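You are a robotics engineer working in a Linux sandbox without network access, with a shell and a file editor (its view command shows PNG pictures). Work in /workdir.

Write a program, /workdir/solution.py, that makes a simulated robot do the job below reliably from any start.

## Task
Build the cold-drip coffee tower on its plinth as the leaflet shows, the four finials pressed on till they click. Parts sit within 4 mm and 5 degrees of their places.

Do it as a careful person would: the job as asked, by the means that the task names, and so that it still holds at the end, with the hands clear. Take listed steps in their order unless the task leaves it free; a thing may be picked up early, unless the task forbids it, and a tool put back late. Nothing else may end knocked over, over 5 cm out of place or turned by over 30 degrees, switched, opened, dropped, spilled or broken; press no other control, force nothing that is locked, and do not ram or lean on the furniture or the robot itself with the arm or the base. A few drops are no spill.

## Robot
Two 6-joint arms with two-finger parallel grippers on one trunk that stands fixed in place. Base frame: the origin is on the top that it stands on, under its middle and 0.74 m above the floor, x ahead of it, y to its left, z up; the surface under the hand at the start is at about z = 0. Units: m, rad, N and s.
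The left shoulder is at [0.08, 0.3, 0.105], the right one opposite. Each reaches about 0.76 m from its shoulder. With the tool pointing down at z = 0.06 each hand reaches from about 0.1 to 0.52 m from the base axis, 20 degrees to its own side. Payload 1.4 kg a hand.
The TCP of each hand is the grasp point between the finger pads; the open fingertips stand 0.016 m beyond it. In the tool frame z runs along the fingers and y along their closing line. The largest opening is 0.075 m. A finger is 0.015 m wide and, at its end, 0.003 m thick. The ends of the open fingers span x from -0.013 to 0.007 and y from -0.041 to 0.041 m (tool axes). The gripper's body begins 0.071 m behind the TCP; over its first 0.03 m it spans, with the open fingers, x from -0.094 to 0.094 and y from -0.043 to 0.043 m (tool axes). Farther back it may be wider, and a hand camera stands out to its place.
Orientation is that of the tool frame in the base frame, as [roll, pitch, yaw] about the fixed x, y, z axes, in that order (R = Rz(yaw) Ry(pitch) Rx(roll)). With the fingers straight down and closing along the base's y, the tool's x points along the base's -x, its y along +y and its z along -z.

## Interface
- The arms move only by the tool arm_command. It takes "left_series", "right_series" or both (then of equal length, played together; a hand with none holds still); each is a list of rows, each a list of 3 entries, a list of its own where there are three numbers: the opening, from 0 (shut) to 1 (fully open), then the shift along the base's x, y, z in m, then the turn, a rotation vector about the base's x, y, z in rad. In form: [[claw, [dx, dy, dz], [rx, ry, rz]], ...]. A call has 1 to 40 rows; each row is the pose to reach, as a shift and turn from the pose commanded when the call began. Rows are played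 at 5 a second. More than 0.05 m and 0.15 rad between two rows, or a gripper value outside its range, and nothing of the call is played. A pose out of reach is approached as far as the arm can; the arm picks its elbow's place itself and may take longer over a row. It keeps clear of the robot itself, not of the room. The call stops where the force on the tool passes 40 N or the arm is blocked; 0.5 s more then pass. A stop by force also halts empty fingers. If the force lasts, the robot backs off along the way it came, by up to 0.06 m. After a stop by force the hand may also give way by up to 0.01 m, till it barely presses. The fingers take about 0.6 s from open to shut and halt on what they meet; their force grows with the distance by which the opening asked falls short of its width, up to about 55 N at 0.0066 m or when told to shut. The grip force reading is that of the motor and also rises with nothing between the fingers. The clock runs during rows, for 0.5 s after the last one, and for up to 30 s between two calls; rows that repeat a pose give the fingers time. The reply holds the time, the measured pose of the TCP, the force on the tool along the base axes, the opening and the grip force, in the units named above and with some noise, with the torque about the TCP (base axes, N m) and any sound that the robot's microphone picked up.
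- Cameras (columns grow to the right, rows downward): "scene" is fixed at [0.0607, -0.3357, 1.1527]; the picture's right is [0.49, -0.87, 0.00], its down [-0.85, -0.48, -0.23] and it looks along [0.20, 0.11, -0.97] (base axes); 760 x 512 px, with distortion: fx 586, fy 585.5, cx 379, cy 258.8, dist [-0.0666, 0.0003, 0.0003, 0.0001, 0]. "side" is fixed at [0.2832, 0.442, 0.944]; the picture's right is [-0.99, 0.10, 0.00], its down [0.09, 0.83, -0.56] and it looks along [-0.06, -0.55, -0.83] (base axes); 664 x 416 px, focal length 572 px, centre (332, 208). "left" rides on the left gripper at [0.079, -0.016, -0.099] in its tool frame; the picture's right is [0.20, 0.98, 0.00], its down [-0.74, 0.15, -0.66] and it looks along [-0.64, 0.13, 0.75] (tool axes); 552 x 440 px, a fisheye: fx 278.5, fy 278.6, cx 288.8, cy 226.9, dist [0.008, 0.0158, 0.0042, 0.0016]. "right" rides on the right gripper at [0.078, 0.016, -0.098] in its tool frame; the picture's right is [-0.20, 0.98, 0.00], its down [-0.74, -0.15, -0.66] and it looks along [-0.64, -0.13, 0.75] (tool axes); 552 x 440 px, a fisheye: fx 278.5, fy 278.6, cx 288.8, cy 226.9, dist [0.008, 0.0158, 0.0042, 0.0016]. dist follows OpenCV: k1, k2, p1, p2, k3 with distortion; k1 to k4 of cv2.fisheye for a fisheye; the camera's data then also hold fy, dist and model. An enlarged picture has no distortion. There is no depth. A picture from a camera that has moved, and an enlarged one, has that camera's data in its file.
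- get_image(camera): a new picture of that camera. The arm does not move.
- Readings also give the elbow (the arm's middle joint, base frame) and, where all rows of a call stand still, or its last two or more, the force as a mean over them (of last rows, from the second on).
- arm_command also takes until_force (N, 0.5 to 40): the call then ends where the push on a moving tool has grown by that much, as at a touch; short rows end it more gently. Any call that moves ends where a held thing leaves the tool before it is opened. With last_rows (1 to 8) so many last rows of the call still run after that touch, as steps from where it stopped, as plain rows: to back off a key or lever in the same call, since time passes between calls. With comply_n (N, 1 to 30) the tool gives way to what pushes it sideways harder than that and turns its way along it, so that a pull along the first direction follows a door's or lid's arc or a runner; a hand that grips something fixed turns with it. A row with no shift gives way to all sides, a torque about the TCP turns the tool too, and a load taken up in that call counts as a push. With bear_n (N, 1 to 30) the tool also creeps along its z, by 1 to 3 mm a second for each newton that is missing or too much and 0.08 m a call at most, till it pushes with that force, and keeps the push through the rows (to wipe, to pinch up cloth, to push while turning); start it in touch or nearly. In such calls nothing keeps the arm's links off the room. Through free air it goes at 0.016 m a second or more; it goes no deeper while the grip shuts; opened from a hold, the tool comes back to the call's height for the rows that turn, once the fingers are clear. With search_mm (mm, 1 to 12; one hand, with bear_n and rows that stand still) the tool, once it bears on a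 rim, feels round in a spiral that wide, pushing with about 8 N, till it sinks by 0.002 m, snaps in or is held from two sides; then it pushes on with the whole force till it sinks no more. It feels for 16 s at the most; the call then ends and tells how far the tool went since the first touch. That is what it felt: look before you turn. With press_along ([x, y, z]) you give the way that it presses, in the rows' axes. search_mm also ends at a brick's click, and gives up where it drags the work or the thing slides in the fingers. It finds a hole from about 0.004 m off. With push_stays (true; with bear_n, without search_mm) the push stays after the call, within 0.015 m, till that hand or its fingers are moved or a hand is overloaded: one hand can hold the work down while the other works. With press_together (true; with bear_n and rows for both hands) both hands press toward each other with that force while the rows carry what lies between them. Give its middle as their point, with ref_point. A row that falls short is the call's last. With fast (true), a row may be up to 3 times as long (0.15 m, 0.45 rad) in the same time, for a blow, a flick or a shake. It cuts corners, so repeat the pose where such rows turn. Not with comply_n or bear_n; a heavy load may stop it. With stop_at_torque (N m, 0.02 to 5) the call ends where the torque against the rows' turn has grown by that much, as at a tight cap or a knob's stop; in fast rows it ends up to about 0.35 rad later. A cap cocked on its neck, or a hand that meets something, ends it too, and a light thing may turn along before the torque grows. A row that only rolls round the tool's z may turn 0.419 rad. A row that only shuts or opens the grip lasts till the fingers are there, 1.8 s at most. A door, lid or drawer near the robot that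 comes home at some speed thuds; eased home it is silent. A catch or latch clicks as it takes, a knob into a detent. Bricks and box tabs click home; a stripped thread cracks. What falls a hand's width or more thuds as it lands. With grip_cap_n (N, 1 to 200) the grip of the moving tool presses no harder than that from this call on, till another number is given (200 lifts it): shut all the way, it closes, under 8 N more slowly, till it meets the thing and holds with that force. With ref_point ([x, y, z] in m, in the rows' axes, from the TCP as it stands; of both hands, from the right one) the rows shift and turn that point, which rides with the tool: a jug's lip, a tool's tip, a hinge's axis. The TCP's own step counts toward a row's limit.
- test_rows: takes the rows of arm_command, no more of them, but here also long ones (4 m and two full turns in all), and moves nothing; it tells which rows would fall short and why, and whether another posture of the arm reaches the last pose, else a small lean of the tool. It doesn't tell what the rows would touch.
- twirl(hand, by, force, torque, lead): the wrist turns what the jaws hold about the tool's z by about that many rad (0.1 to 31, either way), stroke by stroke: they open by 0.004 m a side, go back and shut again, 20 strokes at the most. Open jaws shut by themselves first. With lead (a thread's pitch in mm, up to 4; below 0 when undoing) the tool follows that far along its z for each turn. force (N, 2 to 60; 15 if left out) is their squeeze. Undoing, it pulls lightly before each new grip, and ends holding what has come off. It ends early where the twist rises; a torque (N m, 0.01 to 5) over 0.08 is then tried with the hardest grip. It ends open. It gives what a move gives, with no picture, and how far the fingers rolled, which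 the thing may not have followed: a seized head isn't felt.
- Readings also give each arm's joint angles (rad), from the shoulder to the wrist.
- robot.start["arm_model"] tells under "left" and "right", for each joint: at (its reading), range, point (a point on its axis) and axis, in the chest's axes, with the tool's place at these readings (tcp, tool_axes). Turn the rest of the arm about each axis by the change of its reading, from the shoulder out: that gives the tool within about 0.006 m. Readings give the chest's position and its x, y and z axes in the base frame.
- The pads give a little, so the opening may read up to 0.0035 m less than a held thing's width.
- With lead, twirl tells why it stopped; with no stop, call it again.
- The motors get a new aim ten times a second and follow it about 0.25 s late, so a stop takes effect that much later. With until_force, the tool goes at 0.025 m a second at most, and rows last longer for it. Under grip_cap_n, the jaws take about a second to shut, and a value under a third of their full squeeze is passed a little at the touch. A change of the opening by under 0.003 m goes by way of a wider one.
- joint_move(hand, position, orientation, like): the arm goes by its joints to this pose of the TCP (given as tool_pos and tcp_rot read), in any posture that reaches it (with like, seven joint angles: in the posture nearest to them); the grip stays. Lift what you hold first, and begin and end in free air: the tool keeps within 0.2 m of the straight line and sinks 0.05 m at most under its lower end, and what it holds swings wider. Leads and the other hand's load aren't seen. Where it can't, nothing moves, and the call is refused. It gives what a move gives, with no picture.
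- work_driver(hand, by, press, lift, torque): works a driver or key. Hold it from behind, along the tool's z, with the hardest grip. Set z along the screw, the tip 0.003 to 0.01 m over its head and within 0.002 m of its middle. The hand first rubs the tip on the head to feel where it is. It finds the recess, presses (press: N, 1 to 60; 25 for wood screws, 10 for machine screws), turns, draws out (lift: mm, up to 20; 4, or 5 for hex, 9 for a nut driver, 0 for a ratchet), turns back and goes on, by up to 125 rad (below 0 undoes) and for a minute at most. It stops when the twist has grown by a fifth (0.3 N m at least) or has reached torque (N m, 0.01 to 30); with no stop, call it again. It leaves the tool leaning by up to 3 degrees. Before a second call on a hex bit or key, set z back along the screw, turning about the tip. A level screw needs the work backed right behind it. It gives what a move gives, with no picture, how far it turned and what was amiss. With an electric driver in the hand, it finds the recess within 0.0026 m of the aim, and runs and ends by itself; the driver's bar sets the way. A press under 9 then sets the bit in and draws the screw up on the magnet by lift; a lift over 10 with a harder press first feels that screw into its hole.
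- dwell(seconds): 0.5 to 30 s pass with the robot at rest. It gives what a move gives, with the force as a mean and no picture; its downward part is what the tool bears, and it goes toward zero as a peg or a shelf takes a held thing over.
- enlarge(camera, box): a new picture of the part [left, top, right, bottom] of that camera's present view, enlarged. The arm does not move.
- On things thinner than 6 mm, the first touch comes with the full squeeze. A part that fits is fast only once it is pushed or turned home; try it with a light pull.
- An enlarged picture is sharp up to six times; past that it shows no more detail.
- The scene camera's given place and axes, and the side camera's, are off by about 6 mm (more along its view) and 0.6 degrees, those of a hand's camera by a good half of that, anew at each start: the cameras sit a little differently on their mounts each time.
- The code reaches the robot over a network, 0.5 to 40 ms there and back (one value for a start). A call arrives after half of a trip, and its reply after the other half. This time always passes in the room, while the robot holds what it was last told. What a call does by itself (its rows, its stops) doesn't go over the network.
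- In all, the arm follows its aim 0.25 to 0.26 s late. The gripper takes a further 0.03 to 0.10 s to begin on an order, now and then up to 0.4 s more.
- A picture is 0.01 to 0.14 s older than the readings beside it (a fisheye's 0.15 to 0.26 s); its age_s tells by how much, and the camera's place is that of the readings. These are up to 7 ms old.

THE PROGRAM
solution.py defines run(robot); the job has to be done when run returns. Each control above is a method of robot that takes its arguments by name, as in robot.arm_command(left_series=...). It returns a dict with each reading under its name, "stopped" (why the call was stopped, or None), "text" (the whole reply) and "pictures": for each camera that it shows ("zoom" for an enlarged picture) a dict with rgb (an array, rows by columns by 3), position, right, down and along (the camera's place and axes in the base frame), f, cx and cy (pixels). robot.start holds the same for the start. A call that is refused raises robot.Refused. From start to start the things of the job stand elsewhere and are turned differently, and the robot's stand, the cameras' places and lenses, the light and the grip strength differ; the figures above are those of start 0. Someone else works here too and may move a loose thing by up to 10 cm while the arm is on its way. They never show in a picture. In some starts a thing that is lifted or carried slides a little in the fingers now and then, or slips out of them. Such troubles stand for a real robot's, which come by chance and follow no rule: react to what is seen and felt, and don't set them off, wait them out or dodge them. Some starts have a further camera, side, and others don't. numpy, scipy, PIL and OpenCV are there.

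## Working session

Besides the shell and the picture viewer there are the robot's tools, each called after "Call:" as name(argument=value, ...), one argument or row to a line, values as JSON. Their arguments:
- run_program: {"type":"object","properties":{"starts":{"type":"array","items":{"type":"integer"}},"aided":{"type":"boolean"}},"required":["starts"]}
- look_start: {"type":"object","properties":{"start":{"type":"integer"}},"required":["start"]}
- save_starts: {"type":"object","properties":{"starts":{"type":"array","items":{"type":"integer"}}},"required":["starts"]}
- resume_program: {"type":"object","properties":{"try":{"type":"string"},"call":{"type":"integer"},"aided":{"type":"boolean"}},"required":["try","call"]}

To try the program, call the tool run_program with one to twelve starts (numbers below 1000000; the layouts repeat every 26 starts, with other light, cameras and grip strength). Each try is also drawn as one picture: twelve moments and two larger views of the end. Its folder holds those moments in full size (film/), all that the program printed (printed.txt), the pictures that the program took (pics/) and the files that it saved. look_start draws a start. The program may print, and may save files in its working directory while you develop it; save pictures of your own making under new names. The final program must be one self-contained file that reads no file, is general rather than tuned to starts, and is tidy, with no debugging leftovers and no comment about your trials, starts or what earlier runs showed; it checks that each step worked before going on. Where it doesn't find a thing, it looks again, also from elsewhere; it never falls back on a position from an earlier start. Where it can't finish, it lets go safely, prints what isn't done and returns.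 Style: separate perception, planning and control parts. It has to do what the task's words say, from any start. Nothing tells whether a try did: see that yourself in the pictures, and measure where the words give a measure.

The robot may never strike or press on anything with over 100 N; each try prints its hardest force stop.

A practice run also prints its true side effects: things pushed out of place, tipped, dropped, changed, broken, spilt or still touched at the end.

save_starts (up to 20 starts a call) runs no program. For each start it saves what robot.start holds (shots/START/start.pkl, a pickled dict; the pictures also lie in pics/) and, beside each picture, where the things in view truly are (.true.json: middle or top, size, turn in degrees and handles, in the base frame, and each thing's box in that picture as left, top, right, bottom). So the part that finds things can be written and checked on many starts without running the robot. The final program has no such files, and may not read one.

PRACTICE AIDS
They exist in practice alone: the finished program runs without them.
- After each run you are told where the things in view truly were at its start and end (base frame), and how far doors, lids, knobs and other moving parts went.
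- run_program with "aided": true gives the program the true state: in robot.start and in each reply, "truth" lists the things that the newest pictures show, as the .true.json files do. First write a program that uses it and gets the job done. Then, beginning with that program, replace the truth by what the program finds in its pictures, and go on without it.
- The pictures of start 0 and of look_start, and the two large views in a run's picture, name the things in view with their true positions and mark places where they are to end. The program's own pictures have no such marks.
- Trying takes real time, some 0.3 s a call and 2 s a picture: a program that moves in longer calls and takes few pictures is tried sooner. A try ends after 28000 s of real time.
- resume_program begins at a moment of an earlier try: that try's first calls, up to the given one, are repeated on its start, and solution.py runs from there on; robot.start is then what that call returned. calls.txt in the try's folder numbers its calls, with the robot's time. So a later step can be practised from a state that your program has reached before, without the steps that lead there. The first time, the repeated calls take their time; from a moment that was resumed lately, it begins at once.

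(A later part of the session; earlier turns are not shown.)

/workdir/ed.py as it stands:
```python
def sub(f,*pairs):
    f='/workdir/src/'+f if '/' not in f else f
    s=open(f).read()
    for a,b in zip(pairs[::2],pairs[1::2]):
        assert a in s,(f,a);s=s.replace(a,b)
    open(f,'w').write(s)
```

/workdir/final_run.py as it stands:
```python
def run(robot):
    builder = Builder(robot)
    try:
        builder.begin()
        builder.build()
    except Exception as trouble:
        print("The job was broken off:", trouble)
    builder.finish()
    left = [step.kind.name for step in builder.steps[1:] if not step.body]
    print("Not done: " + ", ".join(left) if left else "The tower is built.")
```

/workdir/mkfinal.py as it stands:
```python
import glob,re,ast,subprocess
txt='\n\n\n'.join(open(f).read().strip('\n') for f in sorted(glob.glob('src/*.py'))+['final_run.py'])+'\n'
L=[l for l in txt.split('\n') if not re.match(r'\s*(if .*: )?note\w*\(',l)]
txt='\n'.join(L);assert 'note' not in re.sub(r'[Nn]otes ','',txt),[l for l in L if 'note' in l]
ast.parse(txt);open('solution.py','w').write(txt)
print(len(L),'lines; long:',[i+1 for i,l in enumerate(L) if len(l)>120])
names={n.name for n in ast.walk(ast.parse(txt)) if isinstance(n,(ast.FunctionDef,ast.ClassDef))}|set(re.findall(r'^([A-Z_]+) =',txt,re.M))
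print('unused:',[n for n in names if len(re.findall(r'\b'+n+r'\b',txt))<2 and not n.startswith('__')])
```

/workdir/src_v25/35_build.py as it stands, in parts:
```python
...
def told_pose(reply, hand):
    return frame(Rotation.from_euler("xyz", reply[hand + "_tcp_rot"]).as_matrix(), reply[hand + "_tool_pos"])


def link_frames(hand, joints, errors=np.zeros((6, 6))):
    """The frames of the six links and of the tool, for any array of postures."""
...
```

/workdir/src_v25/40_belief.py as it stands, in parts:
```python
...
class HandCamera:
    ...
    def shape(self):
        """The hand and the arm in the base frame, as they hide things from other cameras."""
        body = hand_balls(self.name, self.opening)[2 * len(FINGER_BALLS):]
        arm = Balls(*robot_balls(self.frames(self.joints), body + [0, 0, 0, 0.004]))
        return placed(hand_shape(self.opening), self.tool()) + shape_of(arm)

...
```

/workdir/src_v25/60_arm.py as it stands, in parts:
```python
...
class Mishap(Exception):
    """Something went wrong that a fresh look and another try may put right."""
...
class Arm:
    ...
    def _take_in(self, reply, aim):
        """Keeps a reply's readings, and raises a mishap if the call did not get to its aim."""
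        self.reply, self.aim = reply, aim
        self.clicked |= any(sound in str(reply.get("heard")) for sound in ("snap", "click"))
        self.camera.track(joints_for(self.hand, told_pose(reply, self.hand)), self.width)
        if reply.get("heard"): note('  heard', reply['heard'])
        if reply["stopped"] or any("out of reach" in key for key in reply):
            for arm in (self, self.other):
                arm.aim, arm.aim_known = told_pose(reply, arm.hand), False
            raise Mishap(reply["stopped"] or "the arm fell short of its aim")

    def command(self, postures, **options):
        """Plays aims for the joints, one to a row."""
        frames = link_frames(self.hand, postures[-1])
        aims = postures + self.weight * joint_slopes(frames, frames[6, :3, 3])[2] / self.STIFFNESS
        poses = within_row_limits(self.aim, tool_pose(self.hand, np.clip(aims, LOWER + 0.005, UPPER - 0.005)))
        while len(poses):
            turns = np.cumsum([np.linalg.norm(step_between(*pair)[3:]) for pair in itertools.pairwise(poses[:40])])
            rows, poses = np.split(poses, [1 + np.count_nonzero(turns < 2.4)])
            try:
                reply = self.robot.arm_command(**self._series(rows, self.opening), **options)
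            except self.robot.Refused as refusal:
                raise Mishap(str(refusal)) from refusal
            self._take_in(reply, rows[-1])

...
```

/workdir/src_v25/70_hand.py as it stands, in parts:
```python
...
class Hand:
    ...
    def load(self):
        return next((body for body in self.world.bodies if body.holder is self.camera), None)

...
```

Call:
run_program(
  starts=[175,176,177,178,179,180,181,182,183,186],
)

```text
start 175: the program ran to its end; ended at 1154 s after 1041 calls; force stops 0; side effects: none; picture: runs/025_start175/film.png
truly, at the start (base frame, m): wooden leg middle [0.321, 0.557, 0.062], turned -90.0 degrees; brass post middle [0.375, 0.556, 0.058], turned -90.0 degrees; wooden leg middle [0.321, 0.505, 0.062], turned -90.0 degrees; brass post middle [0.375, 0.504, 0.058], turned -90.0 degrees; wooden leg middle [0.32, 0.453, 0.062], turned -90.0 degrees; brass post middle [0.374, 0.452, 0.058], turned -90.0 degrees; wooden leg middle [0.32, 0.401, 0.062], turned -90.0 degrees; brass post middle [0.374, 0.4, 0.058], turned -90.0 degrees; tower shelf middle [0.454, 0.318, 0.005], turned -81.0 degrees; tower shelf middle [0.135, 0.549, 0.005], turned -146.0 degrees; carafe middle [0.445, 0.045, 0.031], turned 170.0 degrees; narrow coffee cylinder middle [0.413, -0.148, 0.033], turned 45.0 degrees; wide water flask middle [0.129, 0.035, 0.036], turned 14.0 degrees; drip filter middle [0.171, 0.292, 0.03], turned 133.0 degrees; valve needle middle [0.347, 0.349, 0.057], turned -90.0 degrees; flask lid middle [0.18, -0.058, 0.012], turned 62.0 degrees
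truly, at the end (base frame, m): wooden leg middle [0.281, 0.138, 0.072], turned 170.0 degrees; brass post middle [0.245, 0.241, 0.163], turned -151.0 degrees; wooden leg middle [0.245, 0.138, 0.072], turned -161.0 degrees; brass post middle [0.281, 0.242, 0.163], turned -131.0 degrees; wooden leg middle [0.281, 0.242, 0.072], turned 148.0 degrees; brass post middle [0.245, 0.138, 0.163], turned -141.0 degrees; wooden leg middle [0.245, 0.242, 0.072], turned -100.0 degrees; brass post middle [0.281, 0.138, 0.163], turned -150.0 degrees; tower shelf middle [0.263, 0.19, 0.197], turned -90.0 degrees; tower shelf middle [0.263, 0.19, 0.109], turned 90.0 degrees; carafe middle [0.263, 0.19, 0.051], turned 170.0 degrees; narrow coffee cylinder middle [0.263, 0.189, 0.131], turned 65.0 degrees; wide water flask middle [0.263, 0.19, 0.222], turned 34.0 degrees; drip filter middle [0.263, 0.19, 0.147], turned 123.0 degrees; valve needle middle [0.263, 0.19, 0.239], turned -131.0 degrees; flask lid middle [0.263, 0.19, 0.264], turned 101.0 degrees
The tower is built.

start 176: the program ran to its end; ended at 1010 s after 934 calls; force stops 0; side effects: none; picture: runs/025_start176/film.png
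truly, at the start (base frame, m): wooden leg middle [0.37, -0.008, 0.062], turned -95.0 degrees; brass post middle [0.424, -0.013, 0.058], turned -95.0 degrees; wooden leg middle [0.365, -0.06, 0.062], turned -95.0 degrees; brass post middle [0.419, -0.065, 0.058], turned -95.0 degrees; wooden leg middle [0.361, -0.112, 0.062], turned -95.0 degrees; brass post middle [0.414, -0.116, 0.058], turned -95.0 degrees; wooden leg middle [0.356, -0.163, 0.062], turned -95.0 degrees; brass post middle [0.41, -0.168, 0.058], turned -95.0 degrees; tower shelf middle [0.402, -0.321, 0.005], turned 159.0 degrees; tower shelf middle [0.232, -0.135, 0.005], turned 134.0 degrees; carafe middle [0.024, -0.492, 0.031], turned -149.0 degrees; narrow coffee cylinder middle [0.414, -0.855, 0.033], turned -140.0 degrees; wide water flask middle [0.137, -0.759, 0.036], turned -147.0 degrees; drip filter middle [0.381, -0.51, 0.03], turned -89.0 degrees; valve needle middle [0.378, -0.218, 0.057], turned -95.0 degrees; flask lid middle [0.311, -0.667, 0.012], turned -3.0 degrees
truly, at the end (base frame, m): wooden leg middle [0.245, -0.358, 0.072], turned -110.0 degrees; brass post middle [0.246, -0.358, 0.163], turned -150.0 degrees; wooden leg middle [0.281, -0.462, 0.072], turned 160.0 degrees; brass post middle [0.281, -0.359, 0.163], turned -140.0 degrees; wooden leg middle [0.245, -0.462, 0.072], turned -160.0 degrees; brass post middle [0.245, -0.462, 0.163], turned -140.0 degrees; wooden leg middle [0.281, -0.358, 0.072], turned -121.0 degrees; brass post middle [0.281, -0.462, 0.163], turned -160.0 degrees; tower shelf middle [0.264, -0.41, 0.109], turned 90.0 degrees; tower shelf middle [0.264, -0.411, 0.197], turned 90.0 degrees; carafe middle [0.263, -0.41, 0.051], turned -90.0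 degrees; narrow coffee cylinder middle [0.264, -0.409, 0.131], turned -131.0 degrees; wide water flask middle [0.264, -0.411, 0.222], turned -107.0 degrees; drip filter middle [0.264, -0.41, 0.147], turned -59.0 degrees; valve needle middle [0.264, -0.411, 0.239], turned -140.0 degrees; flask lid middle [0.265, -0.411, 0.264], turned 28.0 degrees
The tower is built.

start 177: the program ran to its end; ended at 1169 s after 1069 calls; force stops 0; side effects: none; picture: runs/025_start177/film.png
truly, at the start (base frame, m): wooden leg middle [0.371, 0.181, 0.062], turned -93.0 degrees; brass post middle [0.425, 0.178, 0.058], turned -93.0 degrees; wooden leg middle [0.368, 0.129, 0.062], turned -93.0 degrees; brass post middle [0.422, 0.126, 0.058], turned -93.0 degrees; wooden leg middle [0.365, 0.077, 0.062], turned -93.0 degrees; brass post middle [0.419, 0.074, 0.058], turned -93.0 degrees; wooden leg middle [0.362, 0.026, 0.062], turned -93.0 degrees; brass post middle [0.416, 0.023, 0.058], turned -93.0 degrees; tower shelf middle [0.198, -0.007, 0.005], turned -149.0 degrees; tower shelf middle [0.152, 0.143, 0.005], turned 129.0 degrees; carafe middle [0.434, -0.157, 0.031], turned 142.0 degrees; narrow coffee cylinder middle [0.403, -0.406, 0.033], turned -89.0 degrees; wide water flask middle [0.322, -0.569, 0.036], turned -74.0 degrees; drip filter middle [0.307, -0.693, 0.03], turned -73.0 degrees; valve needle middle [0.386, -0.028, 0.057], turned -93.0 degrees; flask lid middle [0.17, -0.604, 0.012], turned -44.0 degrees
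truly, at the end (base frame, m): wooden leg middle [0.245, -0.158, 0.072], turned -101.0 degrees; brass post middle [0.245, -0.158, 0.163], turned -110.0 degrees; wooden leg middle [0.281, -0.158, 0.072], turned -120.0 degrees; brass post middle [0.281, -0.158, 0.163], turned -110.0 degrees; wooden leg middle [0.245, -0.262, 0.072], turned -150.0 degrees; brass post middle [0.245, -0.262, 0.163], turned -129.0 degrees; wooden leg middle [0.281, -0.262, 0.072], turned -139.0 degrees; brass post middle [0.282, -0.262, 0.163], turned -130.0 degrees; tower shelf middle [0.263, -0.21, 0.109], turned -90.0 degrees; tower shelf middle [0.263, -0.209, 0.197], turned 90.0 degrees; carafe middle [0.263, -0.21, 0.051], turned -177.0 degrees; narrow coffee cylinder middle [0.263, -0.21, 0.131], turned -49.0 degrees; wide water flask middle [0.263, -0.209, 0.222], turned 16.0 degrees; drip filter middle [0.263, -0.209, 0.147], turned 7.0 degrees; valve needle middle [0.263, -0.209, 0.239], turned -90.0 degrees; flask lid middle [0.264, -0.209, 0.264], turned 43.0 degrees
The tower is built.

start 178: the program ran to its end; ended at 1059 s after 974 calls; force stops 0; side effects: none; picture: runs/025_start178/film.png
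truly, at the start (base frame, m): wooden leg middle [0.287, 0.179, 0.062], turned -84.0 degrees; brass post middle [0.34, 0.185, 0.058], turned -84.0 degrees; wooden leg middle [0.292, 0.127, 0.062], turned -84.0 degrees; brass post middle [0.346, 0.133, 0.058], turned -84.0 degrees; wooden leg middle [0.298, 0.075, 0.062], turned -84.0 degrees; brass post middle [0.352, 0.081, 0.058], turned -84.0 degrees; wooden leg middle [0.304, 0.024, 0.062], turned -84.0 degrees; brass post middle [0.357, 0.03, 0.058], turned -84.0 degrees; tower shelf middle [0.159, 0.013, 0.005], turned -44.0 degrees; tower shelf middle [0.49, 0.177, 0.005], turned 93.0 degrees; carafe middle [0.385, -0.538, 0.031], turned -107.0 degrees; narrow coffee cylinder middle [0.359, -0.306, 0.033], turned 76.0 degrees; wide water flask middle [0.266, -0.367, 0.036], turned 66.0 degrees; drip filter middle [0.386, -0.219, 0.03], turned -137.0 degrees; valve needle middle [0.336, -0.025, 0.057], turned -84.0 degrees; flask lid middle [0.262, -0.612, 0.012], turned -95.0 degrees
truly, at the end (base frame, m): wooden leg middle [0.245, -0.158, 0.072], turned -151.0 degrees; brass post middle [0.246, -0.158, 0.163], turned -110.0 degrees; wooden leg middle [0.281, -0.158, 0.072], turned -120.0 degrees; brass post middle [0.281, -0.157, 0.163], turned -104.0 degrees; wooden leg middle [0.281, -0.262, 0.072], turned -150.0 degrees; brass post middle [0.246, -0.262, 0.163], turned -130.0 degrees; wooden leg middle [0.245, -0.262, 0.072], turned -150.0 degrees; brass post middle [0.281, -0.262, 0.163], turned -120.0 degrees; tower shelf middle [0.264, -0.21, 0.197], turned -90.0 degrees; tower shelf middle [0.263, -0.211, 0.109], turned 90.0 degrees; carafe middle [0.263, -0.209, 0.051], turned -16.0 degrees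; narrow coffee cylinder middle [0.264, -0.21, 0.131], turned 86.0 degrees; wide water flask middle [0.265, -0.21, 0.222], turned 66.0 degrees; drip filter middle [0.264, -0.21, 0.147], turned -176.0 degrees; valve needle middle [0.265, -0.21, 0.239], turned -90.0 degrees; flask lid middle [0.265, -0.21, 0.264], turned -14.0 degrees
The tower is built.

start 179: the program ran to its end; ended at 1074 s after 989 calls; force stops 0; side effects: none; picture: runs/025_start179/film.png
truly, at the start (base frame, m): wooden leg middle [0.424, 0.079, 0.062], turned -103.0 degrees; brass post middle [0.477, 0.066, 0.058], turned -103.0 degrees; wooden leg middle [0.412, 0.028, 0.062], turned -103.0 degrees; brass post middle [0.465, 0.016, 0.058], turned -103.0 degrees; wooden leg middle [0.401, -0.023, 0.062], turned -103.0 degrees; brass post middle [0.453, -0.035, 0.058], turned -103.0 degrees; wooden leg middle [0.389, -0.073, 0.062], turned -103.0 degrees; brass post middle [0.442, -0.086, 0.058], turned -103.0 degrees; tower shelf middle [0.27, -0.102, 0.005], turned -88.0 degrees; tower shelf middle [0.119, 0.113, 0.005], turned 118.0 degrees; carafe middle [0.345, -0.51, 0.031], turned -25.0 degrees; narrow coffee cylinder middle [0.433, -0.395, 0.033], turned -140.0 degrees; wide water flask middle [0.365, -0.727, 0.036], turned 123.0 degrees; drip filter middle [0.368, -0.298, 0.03], turned 180.0 degrees; valve needle middle [0.404, -0.13, 0.057], turned -103.0 degrees; flask lid middle [0.233, -0.697, 0.012], turned 137.0 degrees
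truly, at the end (base frame, m): wooden leg middle [0.245, -0.258, 0.072], turned -160.0 degrees; brass post middle [0.246, -0.258, 0.163], turned -131.0 degrees; wooden leg middle [0.281, -0.258, 0.072], turned -140.0 degrees; brass post middle [0.281, -0.258, 0.163], turned -130.0 degrees; wooden leg middle [0.281, -0.362, 0.072], turned 179.0 degrees; brass post middle [0.245, -0.362, 0.163], turned -156.0 degrees; wooden leg middle [0.245, -0.362, 0.072], turned -150.0 degrees; brass post middle [0.281, -0.363, 0.163], turned -140.0 degrees; tower shelf middle [0.264, -0.31, 0.109], turned -90.0 degrees; tower shelf middle [0.263, -0.31, 0.197], turned -90.0 degrees; carafe middle [0.263, -0.31, 0.051], turned 15.0 degrees; narrow coffee cylinder middle [0.264, -0.31, 0.131], turned -111.0 degrees; wide water flask middle [0.263, -0.311, 0.222], turned 173.0 degrees; drip filter middle [0.265, -0.311, 0.147], turned -140.0 degrees; valve needle middle [0.263, -0.311, 0.239], turned -120.0 degrees; flask lid middle [0.263, -0.31, 0.264], turned -155.0 degrees
The tower is built.

start 180: the program ran to its end; ended at 1133 s after 1029 calls; force stops 0; side effects: none; picture: runs/025_start180/film.png
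truly, at the start (base frame, m): wooden leg middle [0.415, -0.071, 0.062], turned -109.0 degrees; brass post middle [0.466, -0.088, 0.058], turned -109.0 degrees; wooden leg middle [0.398, -0.12, 0.062], turned -109.0 degrees; brass post middle [0.449, -0.137, 0.058], turned -109.0 degrees; wooden leg middle [0.382, -0.169, 0.062], turned -109.0 degrees; brass post middle [0.433, -0.187, 0.058], turned -109.0 degrees; wooden leg middle [0.365, -0.219, 0.062], turned -109.0 degrees; brass post middle [0.416, -0.236, 0.058], turned -109.0 degrees; tower shelf middle [0.197, -0.22, 0.005], turned 26.0 degrees; tower shelf middle [0.133, -0.006, 0.005], turned -132.0 degrees; carafe middle [0.401, -0.4, 0.031], turned 118.0 degrees; narrow coffee cylinder middle [0.106, -0.417, 0.033], turned -81.0 degrees; wide water flask middle [0.32, -0.697, 0.036], turned -52.0 degrees; drip filter middle [0.425, -0.631, 0.03], turned 130.0 degrees; valve needle middle [0.374, -0.277, 0.057], turned -109.0 degrees; flask lid middle [0.196, -0.607, 0.012], turned -19.0 degrees
truly, at the end (base frame, m): wooden leg middle [0.281, -0.462, 0.072], turned 170.0 degrees; brass post middle [0.246, -0.358, 0.163], turned -159.0 degrees; wooden leg middle [0.281, -0.358, 0.072], turned -170.0 degrees; brass post middle [0.282, -0.358, 0.163], turned -140.0 degrees; wooden leg middle [0.245, -0.358, 0.072], turned -160.0 degrees; brass post middle [0.246, -0.461, 0.163], turned -151.0 degrees; wooden leg middle [0.245, -0.462, 0.072], turned -180.0 degrees; brass post middle [0.282, -0.462, 0.163], turned -160.0 degrees; tower shelf middle [0.264, -0.41, 0.197], turned 90.0 degrees; tower shelf middle [0.263, -0.41, 0.109], turned 90.0 degrees; carafe middle [0.263, -0.41, 0.051], turned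 107.0 degrees; narrow coffee cylinder middle [0.264, -0.41, 0.131], turned 159.0 degrees; wide water flask middle [0.265, -0.409, 0.222], turned -32.0 degrees; drip filter middle [0.264, -0.411, 0.147], turned 138.0 degrees; valve needle middle [0.265, -0.409, 0.239], turned -140.0 degrees; flask lid middle [0.265, -0.409, 0.264], turned 21.0 degrees
The tower is built.

start 181: the program ran to its end; ended at 1106 s after 1024 calls; force stops 0; side effects: none; picture: runs/025_start181/film.png
truly, at the start (base frame, m): wooden leg middle [0.32, 0.486, 0.062], turned -87.0 degrees; brass post middle [0.374, 0.489, 0.058], turned -87.0 degrees; wooden leg middle [0.322, 0.434, 0.062], turned -87.0 degrees; brass post middle [0.376, 0.437, 0.058], turned -87.0 degrees; wooden leg middle [0.325, 0.382, 0.062], turned -87.0 degrees; brass post middle [0.379, 0.385, 0.058], turned -87.0 degrees; wooden leg middle [0.327, 0.33, 0.062], turned -87.0 degrees; brass post middle [0.381, 0.333, 0.058], turned -87.0 degrees; tower shelf middle [0.105, 0.112, 0.005], turned -139.0 degrees; tower shelf middle [0.457, 0.35, 0.005], turned 79.0 degrees; carafe middle [0.39, 0.158, 0.031], turned 19.0 degrees; narrow coffee cylinder middle [0.389, -0.222, 0.033], turned 159.0 degrees; wide water flask middle [0.43, -0.062, 0.036], turned -162.0 degrees; drip filter middle [0.28, -0.305, 0.03], turned 95.0 degrees; valve needle middle [0.357, 0.279, 0.057], turned -87.0 degrees; flask lid middle [0.111, -0.008, 0.012], turned -1.0 degrees
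truly, at the end (base frame, m): wooden leg middle [0.281, 0.038, 0.072], turned 160.0 degrees; brass post middle [0.245, 0.142, 0.163], turned -141.0 degrees; wooden leg middle [0.281, 0.142, 0.072], turned 148.0 degrees; brass post middle [0.281, 0.142, 0.163], turned -150.0 degrees; wooden leg middle [0.245, 0.142, 0.072], turned -101.0 degrees; brass post middle [0.246, 0.038, 0.163], turned -131.0 degrees; wooden leg middle [0.245, 0.038, 0.072], turned -90.0 degrees; brass post middle [0.281, 0.038, 0.163], turned -141.0 degrees; tower shelf middle [0.263, 0.091, 0.109], turned -90.0 degrees; tower shelf middle [0.263, 0.09, 0.197], turned -90.0 degrees; carafe middle [0.263, 0.09, 0.051], turned -1.0 degrees; narrow coffee cylinder middle [0.262, 0.091, 0.131], turned -151.0 degrees; wide water flask middle [0.263, 0.091, 0.222], turned -131.0 degrees; drip filter middle [0.262, 0.093, 0.147], turned 175.0 degrees; valve needle middle [0.263, 0.091, 0.239], turned -130.0 degrees; flask lid middle [0.263, 0.091, 0.264], turned 50.0 degrees
The tower is built.

start 182: the program ran to its end; ended at 1096 s after 994 calls; force stops 0; side effects: none; picture: runs/025_start182/film.png
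truly, at the start (base frame, m): wooden leg middle [0.359, 0.138, 0.062], turned -83.0 degrees; brass post middle [0.412, 0.144, 0.058], turned -83.0 degrees; wooden leg middle [0.365, 0.087, 0.062], turned -83.0 degrees; brass post middle [0.419, 0.093, 0.058], turned -83.0 degrees; wooden leg middle [0.371, 0.035, 0.062], turned -83.0 degrees; brass post middle [0.425, 0.041, 0.058], turned -83.0 degrees; wooden leg middle [0.377, -0.017, 0.062], turned -83.0 degrees; brass post middle [0.431, -0.01, 0.058], turned -83.0 degrees; tower shelf middle [0.206, -0.035, 0.005], turned -8.0 degrees; tower shelf middle [0.198, 0.122, 0.005], turned -42.0 degrees; carafe middle [0.234, -0.358, 0.031], turned -11.0 degrees; narrow coffee cylinder middle [0.154, -0.384, 0.033], turned 79.0 degrees; wide water flask middle [0.421, -0.206, 0.036], turned -157.0 degrees; drip filter middle [0.052, -0.458, 0.03], turned 19.0 degrees; valve needle middle [0.41, -0.065, 0.057], turned -83.0 degrees; flask lid middle [0.396, -0.654, 0.012], turned 8.0 degrees
truly, at the end (base frame, m): wooden leg middle [0.245, -0.158, 0.072], turned -130.0 degrees; brass post middle [0.245, -0.159, 0.163], turned -89.0 degrees; wooden leg middle [0.281, -0.158, 0.072], turned -100.0 degrees; brass post middle [0.282, -0.158, 0.163], turned -100.0 degrees; wooden leg middle [0.245, -0.262, 0.072], turned -146.0 degrees; brass post middle [0.245, -0.263, 0.163], turned -121.0 degrees; wooden leg middle [0.281, -0.262, 0.072], turned -123.0 degrees; brass post middle [0.281, -0.262, 0.163], turned -110.0 degrees; tower shelf middle [0.264, -0.211, 0.197], turned -90.0 degrees; tower shelf middle [0.263, -0.211, 0.109], turned -90.0 degrees; carafe middle [0.263, -0.21, 0.051], turned -11.0 degrees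; narrow coffee cylinder middle [0.263, -0.211, 0.131], turned 178.0 degrees; wide water flask middle [0.264, -0.211, 0.222], turned -165.0 degrees; drip filter middle [0.263, -0.212, 0.147], turned 169.0 degrees; valve needle middle [0.264, -0.211, 0.239], turned -110.0 degrees; flask lid middle [0.265, -0.211, 0.264], turned 79.0 degrees
The tower is built.

start 183: the program ran to its end; ended at 1107 s after 1051 calls; force stops 0; side effects: none; picture: runs/025_start183/film.png
truly, at the start (base frame, m): wooden leg middle [0.428, 0.352, 0.062], turned -104.0 degrees; brass post middle [0.481, 0.34, 0.058], turned -104.0 degrees; wooden leg middle [0.416, 0.302, 0.062], turned -104.0 degrees; brass post middle [0.469, 0.289, 0.058], turned -104.0 degrees; wooden leg middle [0.404, 0.251, 0.062], turned -104.0 degrees; brass post middle [0.456, 0.239, 0.058], turned -104.0 degrees; wooden leg middle [0.391, 0.201, 0.062], turned -104.0 degrees; brass post middle [0.444, 0.188, 0.058], turned -104.0 degrees; tower shelf middle [0.146, 0.175, 0.005], turned -165.0 degrees; tower shelf middle [0.265, 0.31, 0.005], turned 81.0 degrees; carafe middle [0.428, -0.315, 0.031], turned 108.0 degrees; narrow coffee cylinder middle [0.443, -0.473, 0.033], turned 111.0 degrees; wide water flask middle [0.136, -0.145, 0.036], turned 43.0 degrees; drip filter middle [0.219, -0.483, 0.03], turned 68.0 degrees; valve needle middle [0.405, 0.144, 0.057], turned -104.0 degrees; flask lid middle [0.331, -0.379, 0.012], turned -16.0 degrees
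truly, at the end (base frame, m): wooden leg middle [0.245, 0.042, 0.072], turned -120.0 degrees; brass post middle [0.281, 0.042, 0.163], turned -159.0 degrees; wooden leg middle [0.281, 0.042, 0.072], turned -150.0 degrees; brass post middle [0.245, -0.062, 0.163], turned -131.0 degrees; wooden leg middle [0.245, -0.062, 0.072], turned -110.0 degrees; brass post middle [0.245, 0.042, 0.163], turned -120.0 degrees; wooden leg middle [0.281, -0.062, 0.072], turned -150.0 degrees; brass post middle [0.281, -0.061, 0.163], turned -150.0 degrees; tower shelf middle [0.264, -0.01, 0.197], turned 90.0 degrees; tower shelf middle [0.263, -0.009, 0.109], turned -90.0 degrees; carafe middle [0.262, -0.01, 0.051], turned 169.0 degrees; narrow coffee cylinder middle [0.262, -0.009, 0.131], turned -178.0 degrees; wide water flask middle [0.264, -0.01, 0.222], turned 74.0 degrees; drip filter middle [0.262, -0.008, 0.147], turned 167.0 degrees; valve needle middle [0.264, -0.011, 0.239], turned -139.0 degrees; flask lid middle [0.264, -0.01, 0.264], turned 54.0 degrees
The tower is built.

start 186: the program crashed; ended at 340 s after 351 calls; force stops 0; side effects: dt shelf0 is still touched; picture: runs/025_start186/film.png
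truly, at the start (base frame, m): wooden leg middle [0.414, 0.048, 0.062], turned -92.0 degrees; brass post middle [0.468, 0.046, 0.058], turned -92.0 degrees; wooden leg middle [0.412, -0.004, 0.062], turned -92.0 degrees; brass post middle [0.466, -0.006, 0.058], turned -92.0 degrees; wooden leg middle [0.41, -0.056, 0.062], turned -92.0 degrees; brass post middle [0.464, -0.058, 0.058], turned -92.0 degrees; wooden leg middle [0.408, -0.108, 0.062], turned -92.0 degrees; brass post middle [0.462, -0.11, 0.058], turned -92.0 degrees; tower shelf middle [0.308, -0.015, 0.005], turned -107.0 degrees; tower shelf middle [0.127, 0.177, 0.005], turned -97.0 degrees; carafe middle [0.3, -0.569, 0.031], turned 10.0 degrees; narrow coffee cylinder middle [0.116, -0.129, 0.033], turned 113.0 degrees; wide water flask middle [0.359, -0.446, 0.036], turned 43.0 degrees; drip filter middle [0.357, -0.305, 0.03], turned 13.0 degrees; valve needle middle [0.433, -0.161, 0.057], turned -92.0 degrees; flask lid middle [0.102, -0.461, 0.012], turned 53.0 degrees
truly, at the end (base frame, m): wooden leg middle [0.245, -0.158, 0.073], turned -129.0 degrees; brass post middle [0.468, 0.046, 0.058], turned -92.0 degrees; wooden leg middle [0.281, -0.158, 0.073], turned -110.0 degrees; brass post middle [0.466, -0.006, 0.058], turned -92.0 degrees; wooden leg middle [0.281, -0.262, 0.073], turned -130.0 degrees; brass post middle [0.464, -0.058, 0.058], turned -92.0 degrees; wooden leg middle [0.245, -0.262, 0.073], turned -120.0 degrees; brass post middle [0.462, -0.11, 0.058], turned -92.0 degrees; tower shelf middle [0.264, -0.211, 0.135], turned -90.0 degrees; tower shelf middle [0.127, 0.177, 0.005], turned -97.0 degrees; carafe middle [0.263, -0.21, 0.051], turned 80.0 degrees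; narrow coffee cylinder middle [0.116, -0.129, 0.033], turned 113.0 degrees; wide water flask middle [0.359, -0.446, 0.036], turned 43.0 degrees; drip filter middle [0.357, -0.305, 0.03], turned 13.0 degrees; valve needle middle [0.433, -0.161, 0.057], turned -92.0 degrees; flask lid middle [0.102, -0.461, 0.012], turned 53.0 degrees
  r = _umath_linalg.det(a, signature=signature)
The job was broken off: SVD did not converge
Traceback (most recent call last):
  File "solution.py", line 2548, in run
    builder.finish()
    ~~~~~~~~~~~~~~^^
  File "solution.py", line 2535, in finish
    self.recover(regrasp=True)
    ~~~~~~~~~~~~^^^^^^^^^^^^^^
  File "solution.py", line 2509, in recover
    hand.recover()
    ~~~~~~~~~~~~^^
  File "solution.py", line 2236, in recover
    self.arm.set_opening(self.arm.opening, 4)
    ~~~~~~~~~~~~~~~~~~~~^^^^^^^^^^^^^^^^^^^^^
  File "solution.py", line 1915, in set_opening
    self.command(np.array([self.joints] * rows), **options)
    ~~~~~~~~~~~~^^^^^^^^^^^^^^^^^^^^^^^^^^^^^^^^^^^^^^^^^^^
  File "solution.py", line 1804, in command
    poses = within_row_limits(self.aim, tool_pose(self.hand, np.clip(aims, LOWER + 0.005, UPPER - 0.005)))
  File "solution.py", line 1747, in within_row_limits
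    step = step_between(a, b)
  File "solution.py", line 98, in step_between
    return np.r_[b[:3, 3] - a[:3, 3], rotvec(b[:3, :3] @ a[:3, :3].T)]
                                      ~~~~~~^^^^^^^^^^^^^^^^^^^^^^^^^
  File "solution.py", line 88, in rotvec
    return Rotation.from_matrix(rot).as_rotvec()
           ~~~~~~~~~~~~~~~~~~~~^^^^^
  File "scipy/spatial/transform/_rotation.pyx", line 1159, in scipy.spatial.transform._rotation.Rotation.from_matrix
numpy.linalg.LinAlgError: SVD did not converge
```

```bash
cd /workdir; grep -n "def joints_for" -A26 src/35_build.py | cut -d- -f2-; grep -n "def track" -A14 src/40_belief.py | cut -d- -f2-; tail -4 runs/025_start186/calls.txt; python - <<'E'
import cv2,glob,json,os,numpy as np
ims=[]
T={175:(.263,.19),176:(.264,-.41),177:(.263,-.21),178:(.264,-.21),179:(.263,-.31),180:(.264,-.41),181:(.263,.09),182:(.264,-.21),183:(.264,-.01)}
for s in T:
    fs=sorted(glob.glob(f'runs/025_start{s}/pics/*_scene.png'),key=lambda f:int(os.path.basename(f).split('_')[0]))
    j=json.load(open(fs[0][:-4]+'.json'));P=np.array(j['position']);R=np.array([j['right'],j['down'],j['along']])
    q=R@(np.array([*T[s],.2])-P);u=np.array([j['cx']+j['f']*q[0]/q[2],j['cy']+j['f']*q[1]/q[2]])
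    f=sorted(glob.glob(f'runs/025_start{s}/film/*'))[-1] if 0 else fs[-1]
    im=cv2.copyMakeBorder(cv2.imread(f),70,70,70,70,0);x,y=np.clip(u.astype(int),0,None)
    im=cv2.resize(im[y:y+140,x:x+140],(320,320),interpolation=cv2.INTER_CUBIC);cv2.putText(im,f'{s} {os.path.basename(f)}',(3,16),0,.55,(0,0,255),2);ims.append(im)
f=cv2.imread('runs/025_start186/film.png')[600:,:640];ims.append(cv2.resize(f,(320,320)))
cv2.imwrite('v/end.png',np.vstack([np.hstack(ims[:5]),np.hstack(ims[5:])]))
E
ls runs/025_start186/film | tail -3; ls -t runs/025_start186/pics | head -1; python - <<'E'
import glob,json,os
f=sorted(glob.glob('/workdir/runs/025_start186/pics/*.json'),key=lambda f:int(os.path.basename(f).split('_')[0]))[-4:]
for x in f:
    j=json.load(open(x));print(os.path.basename(x),[round(v,3) for v in j['position']],[round(v,2) for v in j['along']])
E
```

```text
55:def joints_for(hand, poses):
    """The elbow-up posture for any array of tool poses; NaN where the arm is too short."""
    wrist = poses @ inverse(TOOL)
    x, y, z = np.moveaxis(wrist[..., :3, 3] - shoulder(hand), -1, 0)
    swing = np.arctan2(y, x)
    c, s = np.cos(swing)[..., None], np.sin(swing)[..., None]
    ahead, aside, up = (c * wrist[..., 0, :3] + s * wrist[..., 1, :3], c * wrist[..., 1, :3] - s * wrist[..., 0, :3],
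                        wrist[..., 2, :3])
    pitch = np.arctan2(-up[..., 0], ahead[..., 0])
    out, rise = np.hypot(x, y) - LINKS[1, 0] - LINKS[4, 0] * np.cos(pitch), z + LINKS[4, 0] * np.sin(pitch)
    upper, fore = np.linalg.norm(LINKS[2:4], axis=1)
    with np.errstate(invalid="ignore"):
        bend = np.arccos((out ** 2 + rise ** 2 - upper ** 2 - fore ** 2) / (2 * upper * fore))
    lean = np.arctan2(out, rise) - np.arctan2(fore * np.sin(bend), upper + fore * np.cos(bend))
    elbow = bend + np.arctan2(LINKS[3, 2], LINKS[3, 0])
    return np.stack([swing, lean, elbow, pitch - lean - elbow + np.pi / 2, -np.arcsin(np.clip(aside[..., 0], -1, 1)),
                     np.arctan2(-aside[..., 2], aside[..., 1])], axis=-1)


def joint_margin(joints):
    return np.nan_to_num(np.minimum(joints - LOWER, UPPER - joints).min(axis=-1), nan=-1)


def joint_slopes(frames, point):
    """The step at a point on the hand for a unit turn of each joint, in columns."""
    axes = np.einsum("jab,jb->ja", frames[:6, :3, :3], AXES)
    return np.r_[np.cross(axes, point - frames[:6, :3, 3]).T, axes.T]
109:    def track(self, joints, opening):
        """Takes in a new reading."""
        change = joints - self.joints
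        self.way = np.clip(self.way + change / 0.003, -1, 1)
        self.joints, self.opening = joints, opening
        self.loosen(np.linalg.norm(change))

    def loosen(self, travel, scale=1.0):
        kept = np.exp(-travel / 0.8)
        slopes = np.eye(66)[self.REST] * kept
        self.errors[self.REST] *= kept
        self.belief.rebase(self.index[self.REST], [(self, slopes)], (1 - kept ** 2) * scale ** 2 * self.REST_SPREAD)

    @property
    def mount(self):
348 332.9 s arm_command
349 335.2 s arm_command
350 337.3 s arm_command
351 340.0 s arm_command
09_229s.png
10_285s.png
11_340s.png
000_left.json
374_zoom.json [0.242, -0.092, 0.192] [0.16, -0.95, -0.26]
375_zoom.json [0.242, -0.092, 0.192] [0.16, -0.95, -0.26]
376_zoom.json [0.242, -0.092, 0.192] [0.16, -0.95, -0.26]
377_zoom.json [0.471, 0.366, 0.907] [-0.22, -0.53, -0.82]
```

View /workdir/v/end.png

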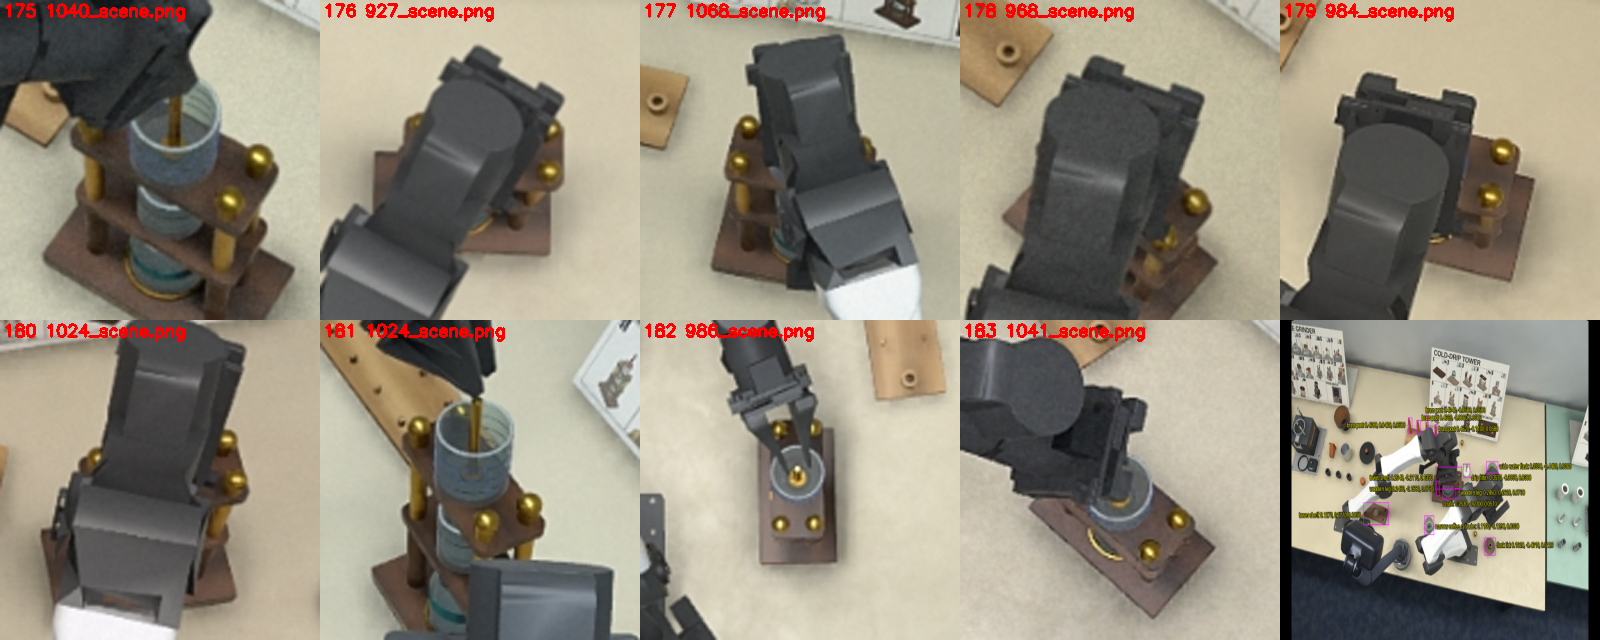

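```bash
cd /workdir && python - <<'E'
from ed import sub
sub('src/35_build.py',
'''def joints_for(hand, poses):
    """The elbow-up posture for any array of tool poses; NaN where the arm is too short."""''',
'''def joints_for(hand, poses, reached=False):
    """The elbow-up posture for any array of tool poses; NaN where the arm is too short, unless it has reached them."""''',
'''    with np.errstate(invalid="ignore"):
        bend = np.arccos((out ** 2 + rise ** 2 - upper ** 2 - fore ** 2) / (2 * upper * fore))
''','''    cosine = (out ** 2 + rise ** 2 - upper ** 2 - fore ** 2) / (2 * upper * fore)
    with np.errstate(invalid="ignore"):
        bend = np.arccos(np.clip(cosine, -1, 0.999) if reached else cosine)
''')
sub('src/60_arm.py',
"joints_for(self.hand, told_pose(reply, self.hand)), self.width)","joints_for(self.hand, told_pose(reply, self.hand), reached=True), self.width)",
'''        frames = link_frames(self.hand, postures[-1])
        aims =''','''        if not np.all(np.isfinite(postures)):
            raise Mishap("a pose is out of reach")
        frames = link_frames(self.hand, postures[-1])
        aims =''')
E
sed -n '/def follow/,$p' src/60_arm.py | grep -v "note(" | head -75
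(timeout 100 python smoke.py 10 > v/sm10.txt 2>&1 &) ; python - <<'E'
import cv2,glob,json,os,numpy as np
ims=[]
T={175:(.263,.19),176:(.264,-.41),177:(.263,-.21),178:(.264,-.21),179:(.263,-.31),180:(.264,-.41),181:(.263,.09),182:(.264,-.21),183:(.264,-.01)}
for s in T:
    j=json.load(open(f'runs/025_start{s}/pics/000_scene.json'));P=np.array(j['position']);R=np.array([j['right'],j['down'],j['along']])
    q=R@(np.array([*T[s],.2])-P);u=np.array([j['cx']+j['f']*q[0]/q[2],j['cy']+j['f']*q[1]/q[2]])
    im=cv2.imread(sorted(glob.glob(f'runs/025_start{s}/film/*s.png'))[-1]);h,w=cv2.imread(f'runs/025_start{s}/pics/000_scene.png').shape[:2];im=cv2.resize(im,(w,h))
    im=cv2.copyMakeBorder(im,70,70,70,70,0);x,y=np.clip(u.astype(int),0,None)
    im=cv2.resize(im[y:y+140,x:x+140],(320,320),interpolation=cv2.INTER_CUBIC);cv2.putText(im,f'{s}',(3,16),0,.55,(0,0,255),2);ims.append(im)
ims.append(ims[0]*0);cv2.imwrite('v/end.png',np.vstack([np.hstack(ims[:5]),np.hstack(ims[5:])]))
E
```

```text
    def follow(self, corners, pace):
        """Goes through the corner postures on straight lines, by about pace a row."""
        aims, last = [], self.joints
        for corner in corners:
            if np.abs(corner - last).max() > 1e-6:
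                line = postures_between(self.hand, last, corner, pace)
                ahead = self.friction(corner) * np.clip((corner - last) / 0.004, -1, 1)
                eased = [(2 * last + line[0]) / 3, *line[:-1], (2 * corner + np.r_[[last], line][-2]) / 3, corner]
                aims += [posture + ahead for posture in eased]
                last = corner
        if aims:
            self.command(np.array(aims + aims[-1:]))

    def glide(self, pose, pace=0.006):
        """Takes the tool on a straight line to a true pose."""
        start = self.camera.tool()
        step = step_between(start, pose)
        count = int(max(np.linalg.norm(step[:3]), np.linalg.norm(step[3:]) / 4) / pace) + 2
        line = np.array([self.camera.readings_for(moved(start, step * (k + 1) / count)) for k in range(count)])
        if not np.all(np.isfinite(line)):
            raise Mishap("a pose is out of reach")
        speeds = np.diff(np.r_[[self.joints], line], axis=0) * count
        aims = line + self.friction(line[-1]) * np.clip(speeds / 0.004, -1, 1)
        self.command(np.r_[aims, aims[-1:]])

    def trim(self, step, point, weights, bias):
        """A small step of a point on the hand, by those joints whose scatter spoils it least.

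        bias is added to the joints' aims. Returns the bias for a further step, or None if no joint can help.
        """
        slopes, options = weights @ self.slopes(point), []
        for used in itertools.product((0, 1), repeat=6):
            part = slopes * used
            change = np.linalg.solve(part.T @ part + 1e-4 * np.eye(6), part.T @ (weights @ step))
            options.append((np.sum((weights @ step - part @ change) ** 2) + np.sum((part * self.SCATTER) ** 2)
                            + 1e-4 * change @ change + 1e-9 * sum(used), change))
        change = min(options, key=lambda option: option[0])[1]
        if not change.any():
            return None
        lift = self.slopes(point)[2]
        way = np.where((np.abs(change) < 0.008) & (np.abs(lift) > 0.1), -np.sign(lift), np.sign(change)) * (change != 0)
        goal, friction = self.joints + change, self.friction(self.joints)
        start = goal - way * np.maximum(change * way, 0.014)
        back = start - way * friction * (np.abs(start - self.joints) > 1e-6)
        ramp = np.linspace(start, goal, 4)[[1, 2, 3, 3, 3]] + 1.1 * way * friction
        self.command(np.r_[[back, back], ramp, [goal]] + bias)
        short = goal - self.joints
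        return np.clip(bias + short - np.clip(short, -0.004, 0.004), -0.02, 0.02)

    def sinking_rates(self, point):
        """Joint rates that lower a point on the hand, by as few joints as keep its way near plumb."""
        slopes = self.slopes(point)[:3]
        for used in ([1], [2], [1, 2]):
            rates = np.zeros(6)
            rates[used] = np.linalg.lstsq(slopes[:, used], -UP, rcond=None)[0]
            way = slopes @ rates
            if np.hypot(*way[:2]) < -0.3 * way[2]:
                break
        return rates / -way[2]

    def advance(self, change, rows):
        """Turns some joints by a little, while friction keeps the others where they are."""
        line = np.linspace(self.joints, self.joints + change, rows + 1) + self.friction(self.joints) * np.sign(change)
        self.command(np.r_[line[1:], line[-1:]])

    def push(self, posture, point, force, before=0.0):
        """Bears down through a point on the hand that is held up, without leaving the posture."""
        give = -self.slopes(point)[2] / self.STIFFNESS
        self.command(posture + np.outer(np.linspace(before, force, 7)[[1, 2, 3, 4, 5, 6, 6]], give))

    def relax(self):
        """Takes the push out of the joints."""
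        self.command(np.array([self.joints] * 2))

    def set_opening(self, opening, rows, **options):
```

View /workdir/v/end.png

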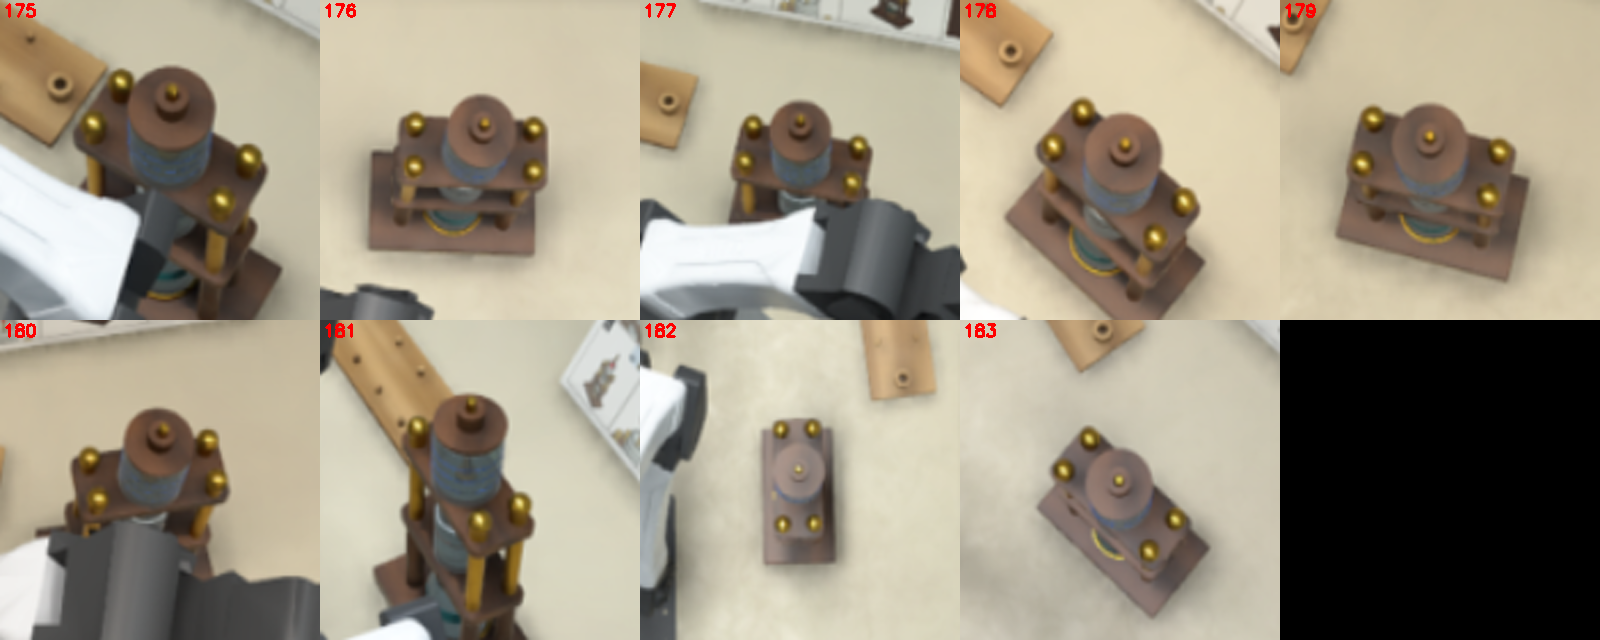

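```bash
cd /workdir && python mkfinal.py && python -c "import solution; print('ok')" && diff final_v25.py solution.py | cut -c1-130; for d in runs/024_* runs/025_*; do echo -n "${d#*start}:$(( $(grep -c joint_move $d/calls.txt) - 2 )) "; done; echo; python - <<'E'
import cv2,glob,os,numpy as np
fs=sorted(glob.glob('runs/025_start181/pics/*.png'),key=lambda f:int(os.path.basename(f).split('_')[0]))[-12:]
ims=[cv2.resize(cv2.imread(f),(380,280)) for f in fs]
cv2.imwrite('v/end.png',np.vstack([np.hstack(ims[i:i+4]) for i in (0,4,8)]))
E
sleep 60; head -2 v/sm10.txt
```

```text
2554 lines; long: []
unused: []
ok
667,668c667,668
< def joints_for(hand, poses):
<     """The elbow-up posture for any array of tool poses; NaN where the arm is too short."""
---
> def joints_for(hand, poses, reached=False):
>     """The elbow-up posture for any array of tool poses; NaN where the arm is too short, unless it has reached them."""
677a678
>     cosine = (out ** 2 + rise ** 2 - upper ** 2 - fore ** 2) / (2 * upper * fore)
679c680
<         bend = np.arccos((out ** 2 + rise ** 2 - upper ** 2 - fore ** 2) / (2 * upper * fore))
---
>         bend = np.arccos(np.clip(cosine, -1, 0.999) if reached else cosine)
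1794c1795
<         self.camera.track(joints_for(self.hand, told_pose(reply, self.hand)), self.width)
---
>         self.camera.track(joints_for(self.hand, told_pose(reply, self.hand), reached=True), self.width)
1801a1803,1804
>         if not np.all(np.isfinite(postures)):
>             raise Mishap("a pose is out of reach")
159:0 163:4 166:0 167:0 168:2 169:0 170:5 171:0 172:0 173:0 174:12 184:0 175:2 176:0 177:0 178:2 179:2 180:2 181:0 182:0 183:0 186:0 
10 missing [] plinth [0.26 0.04] 7s
 done 21 calls 359 pics 394 sim 767 cpu 64 noview 0
```

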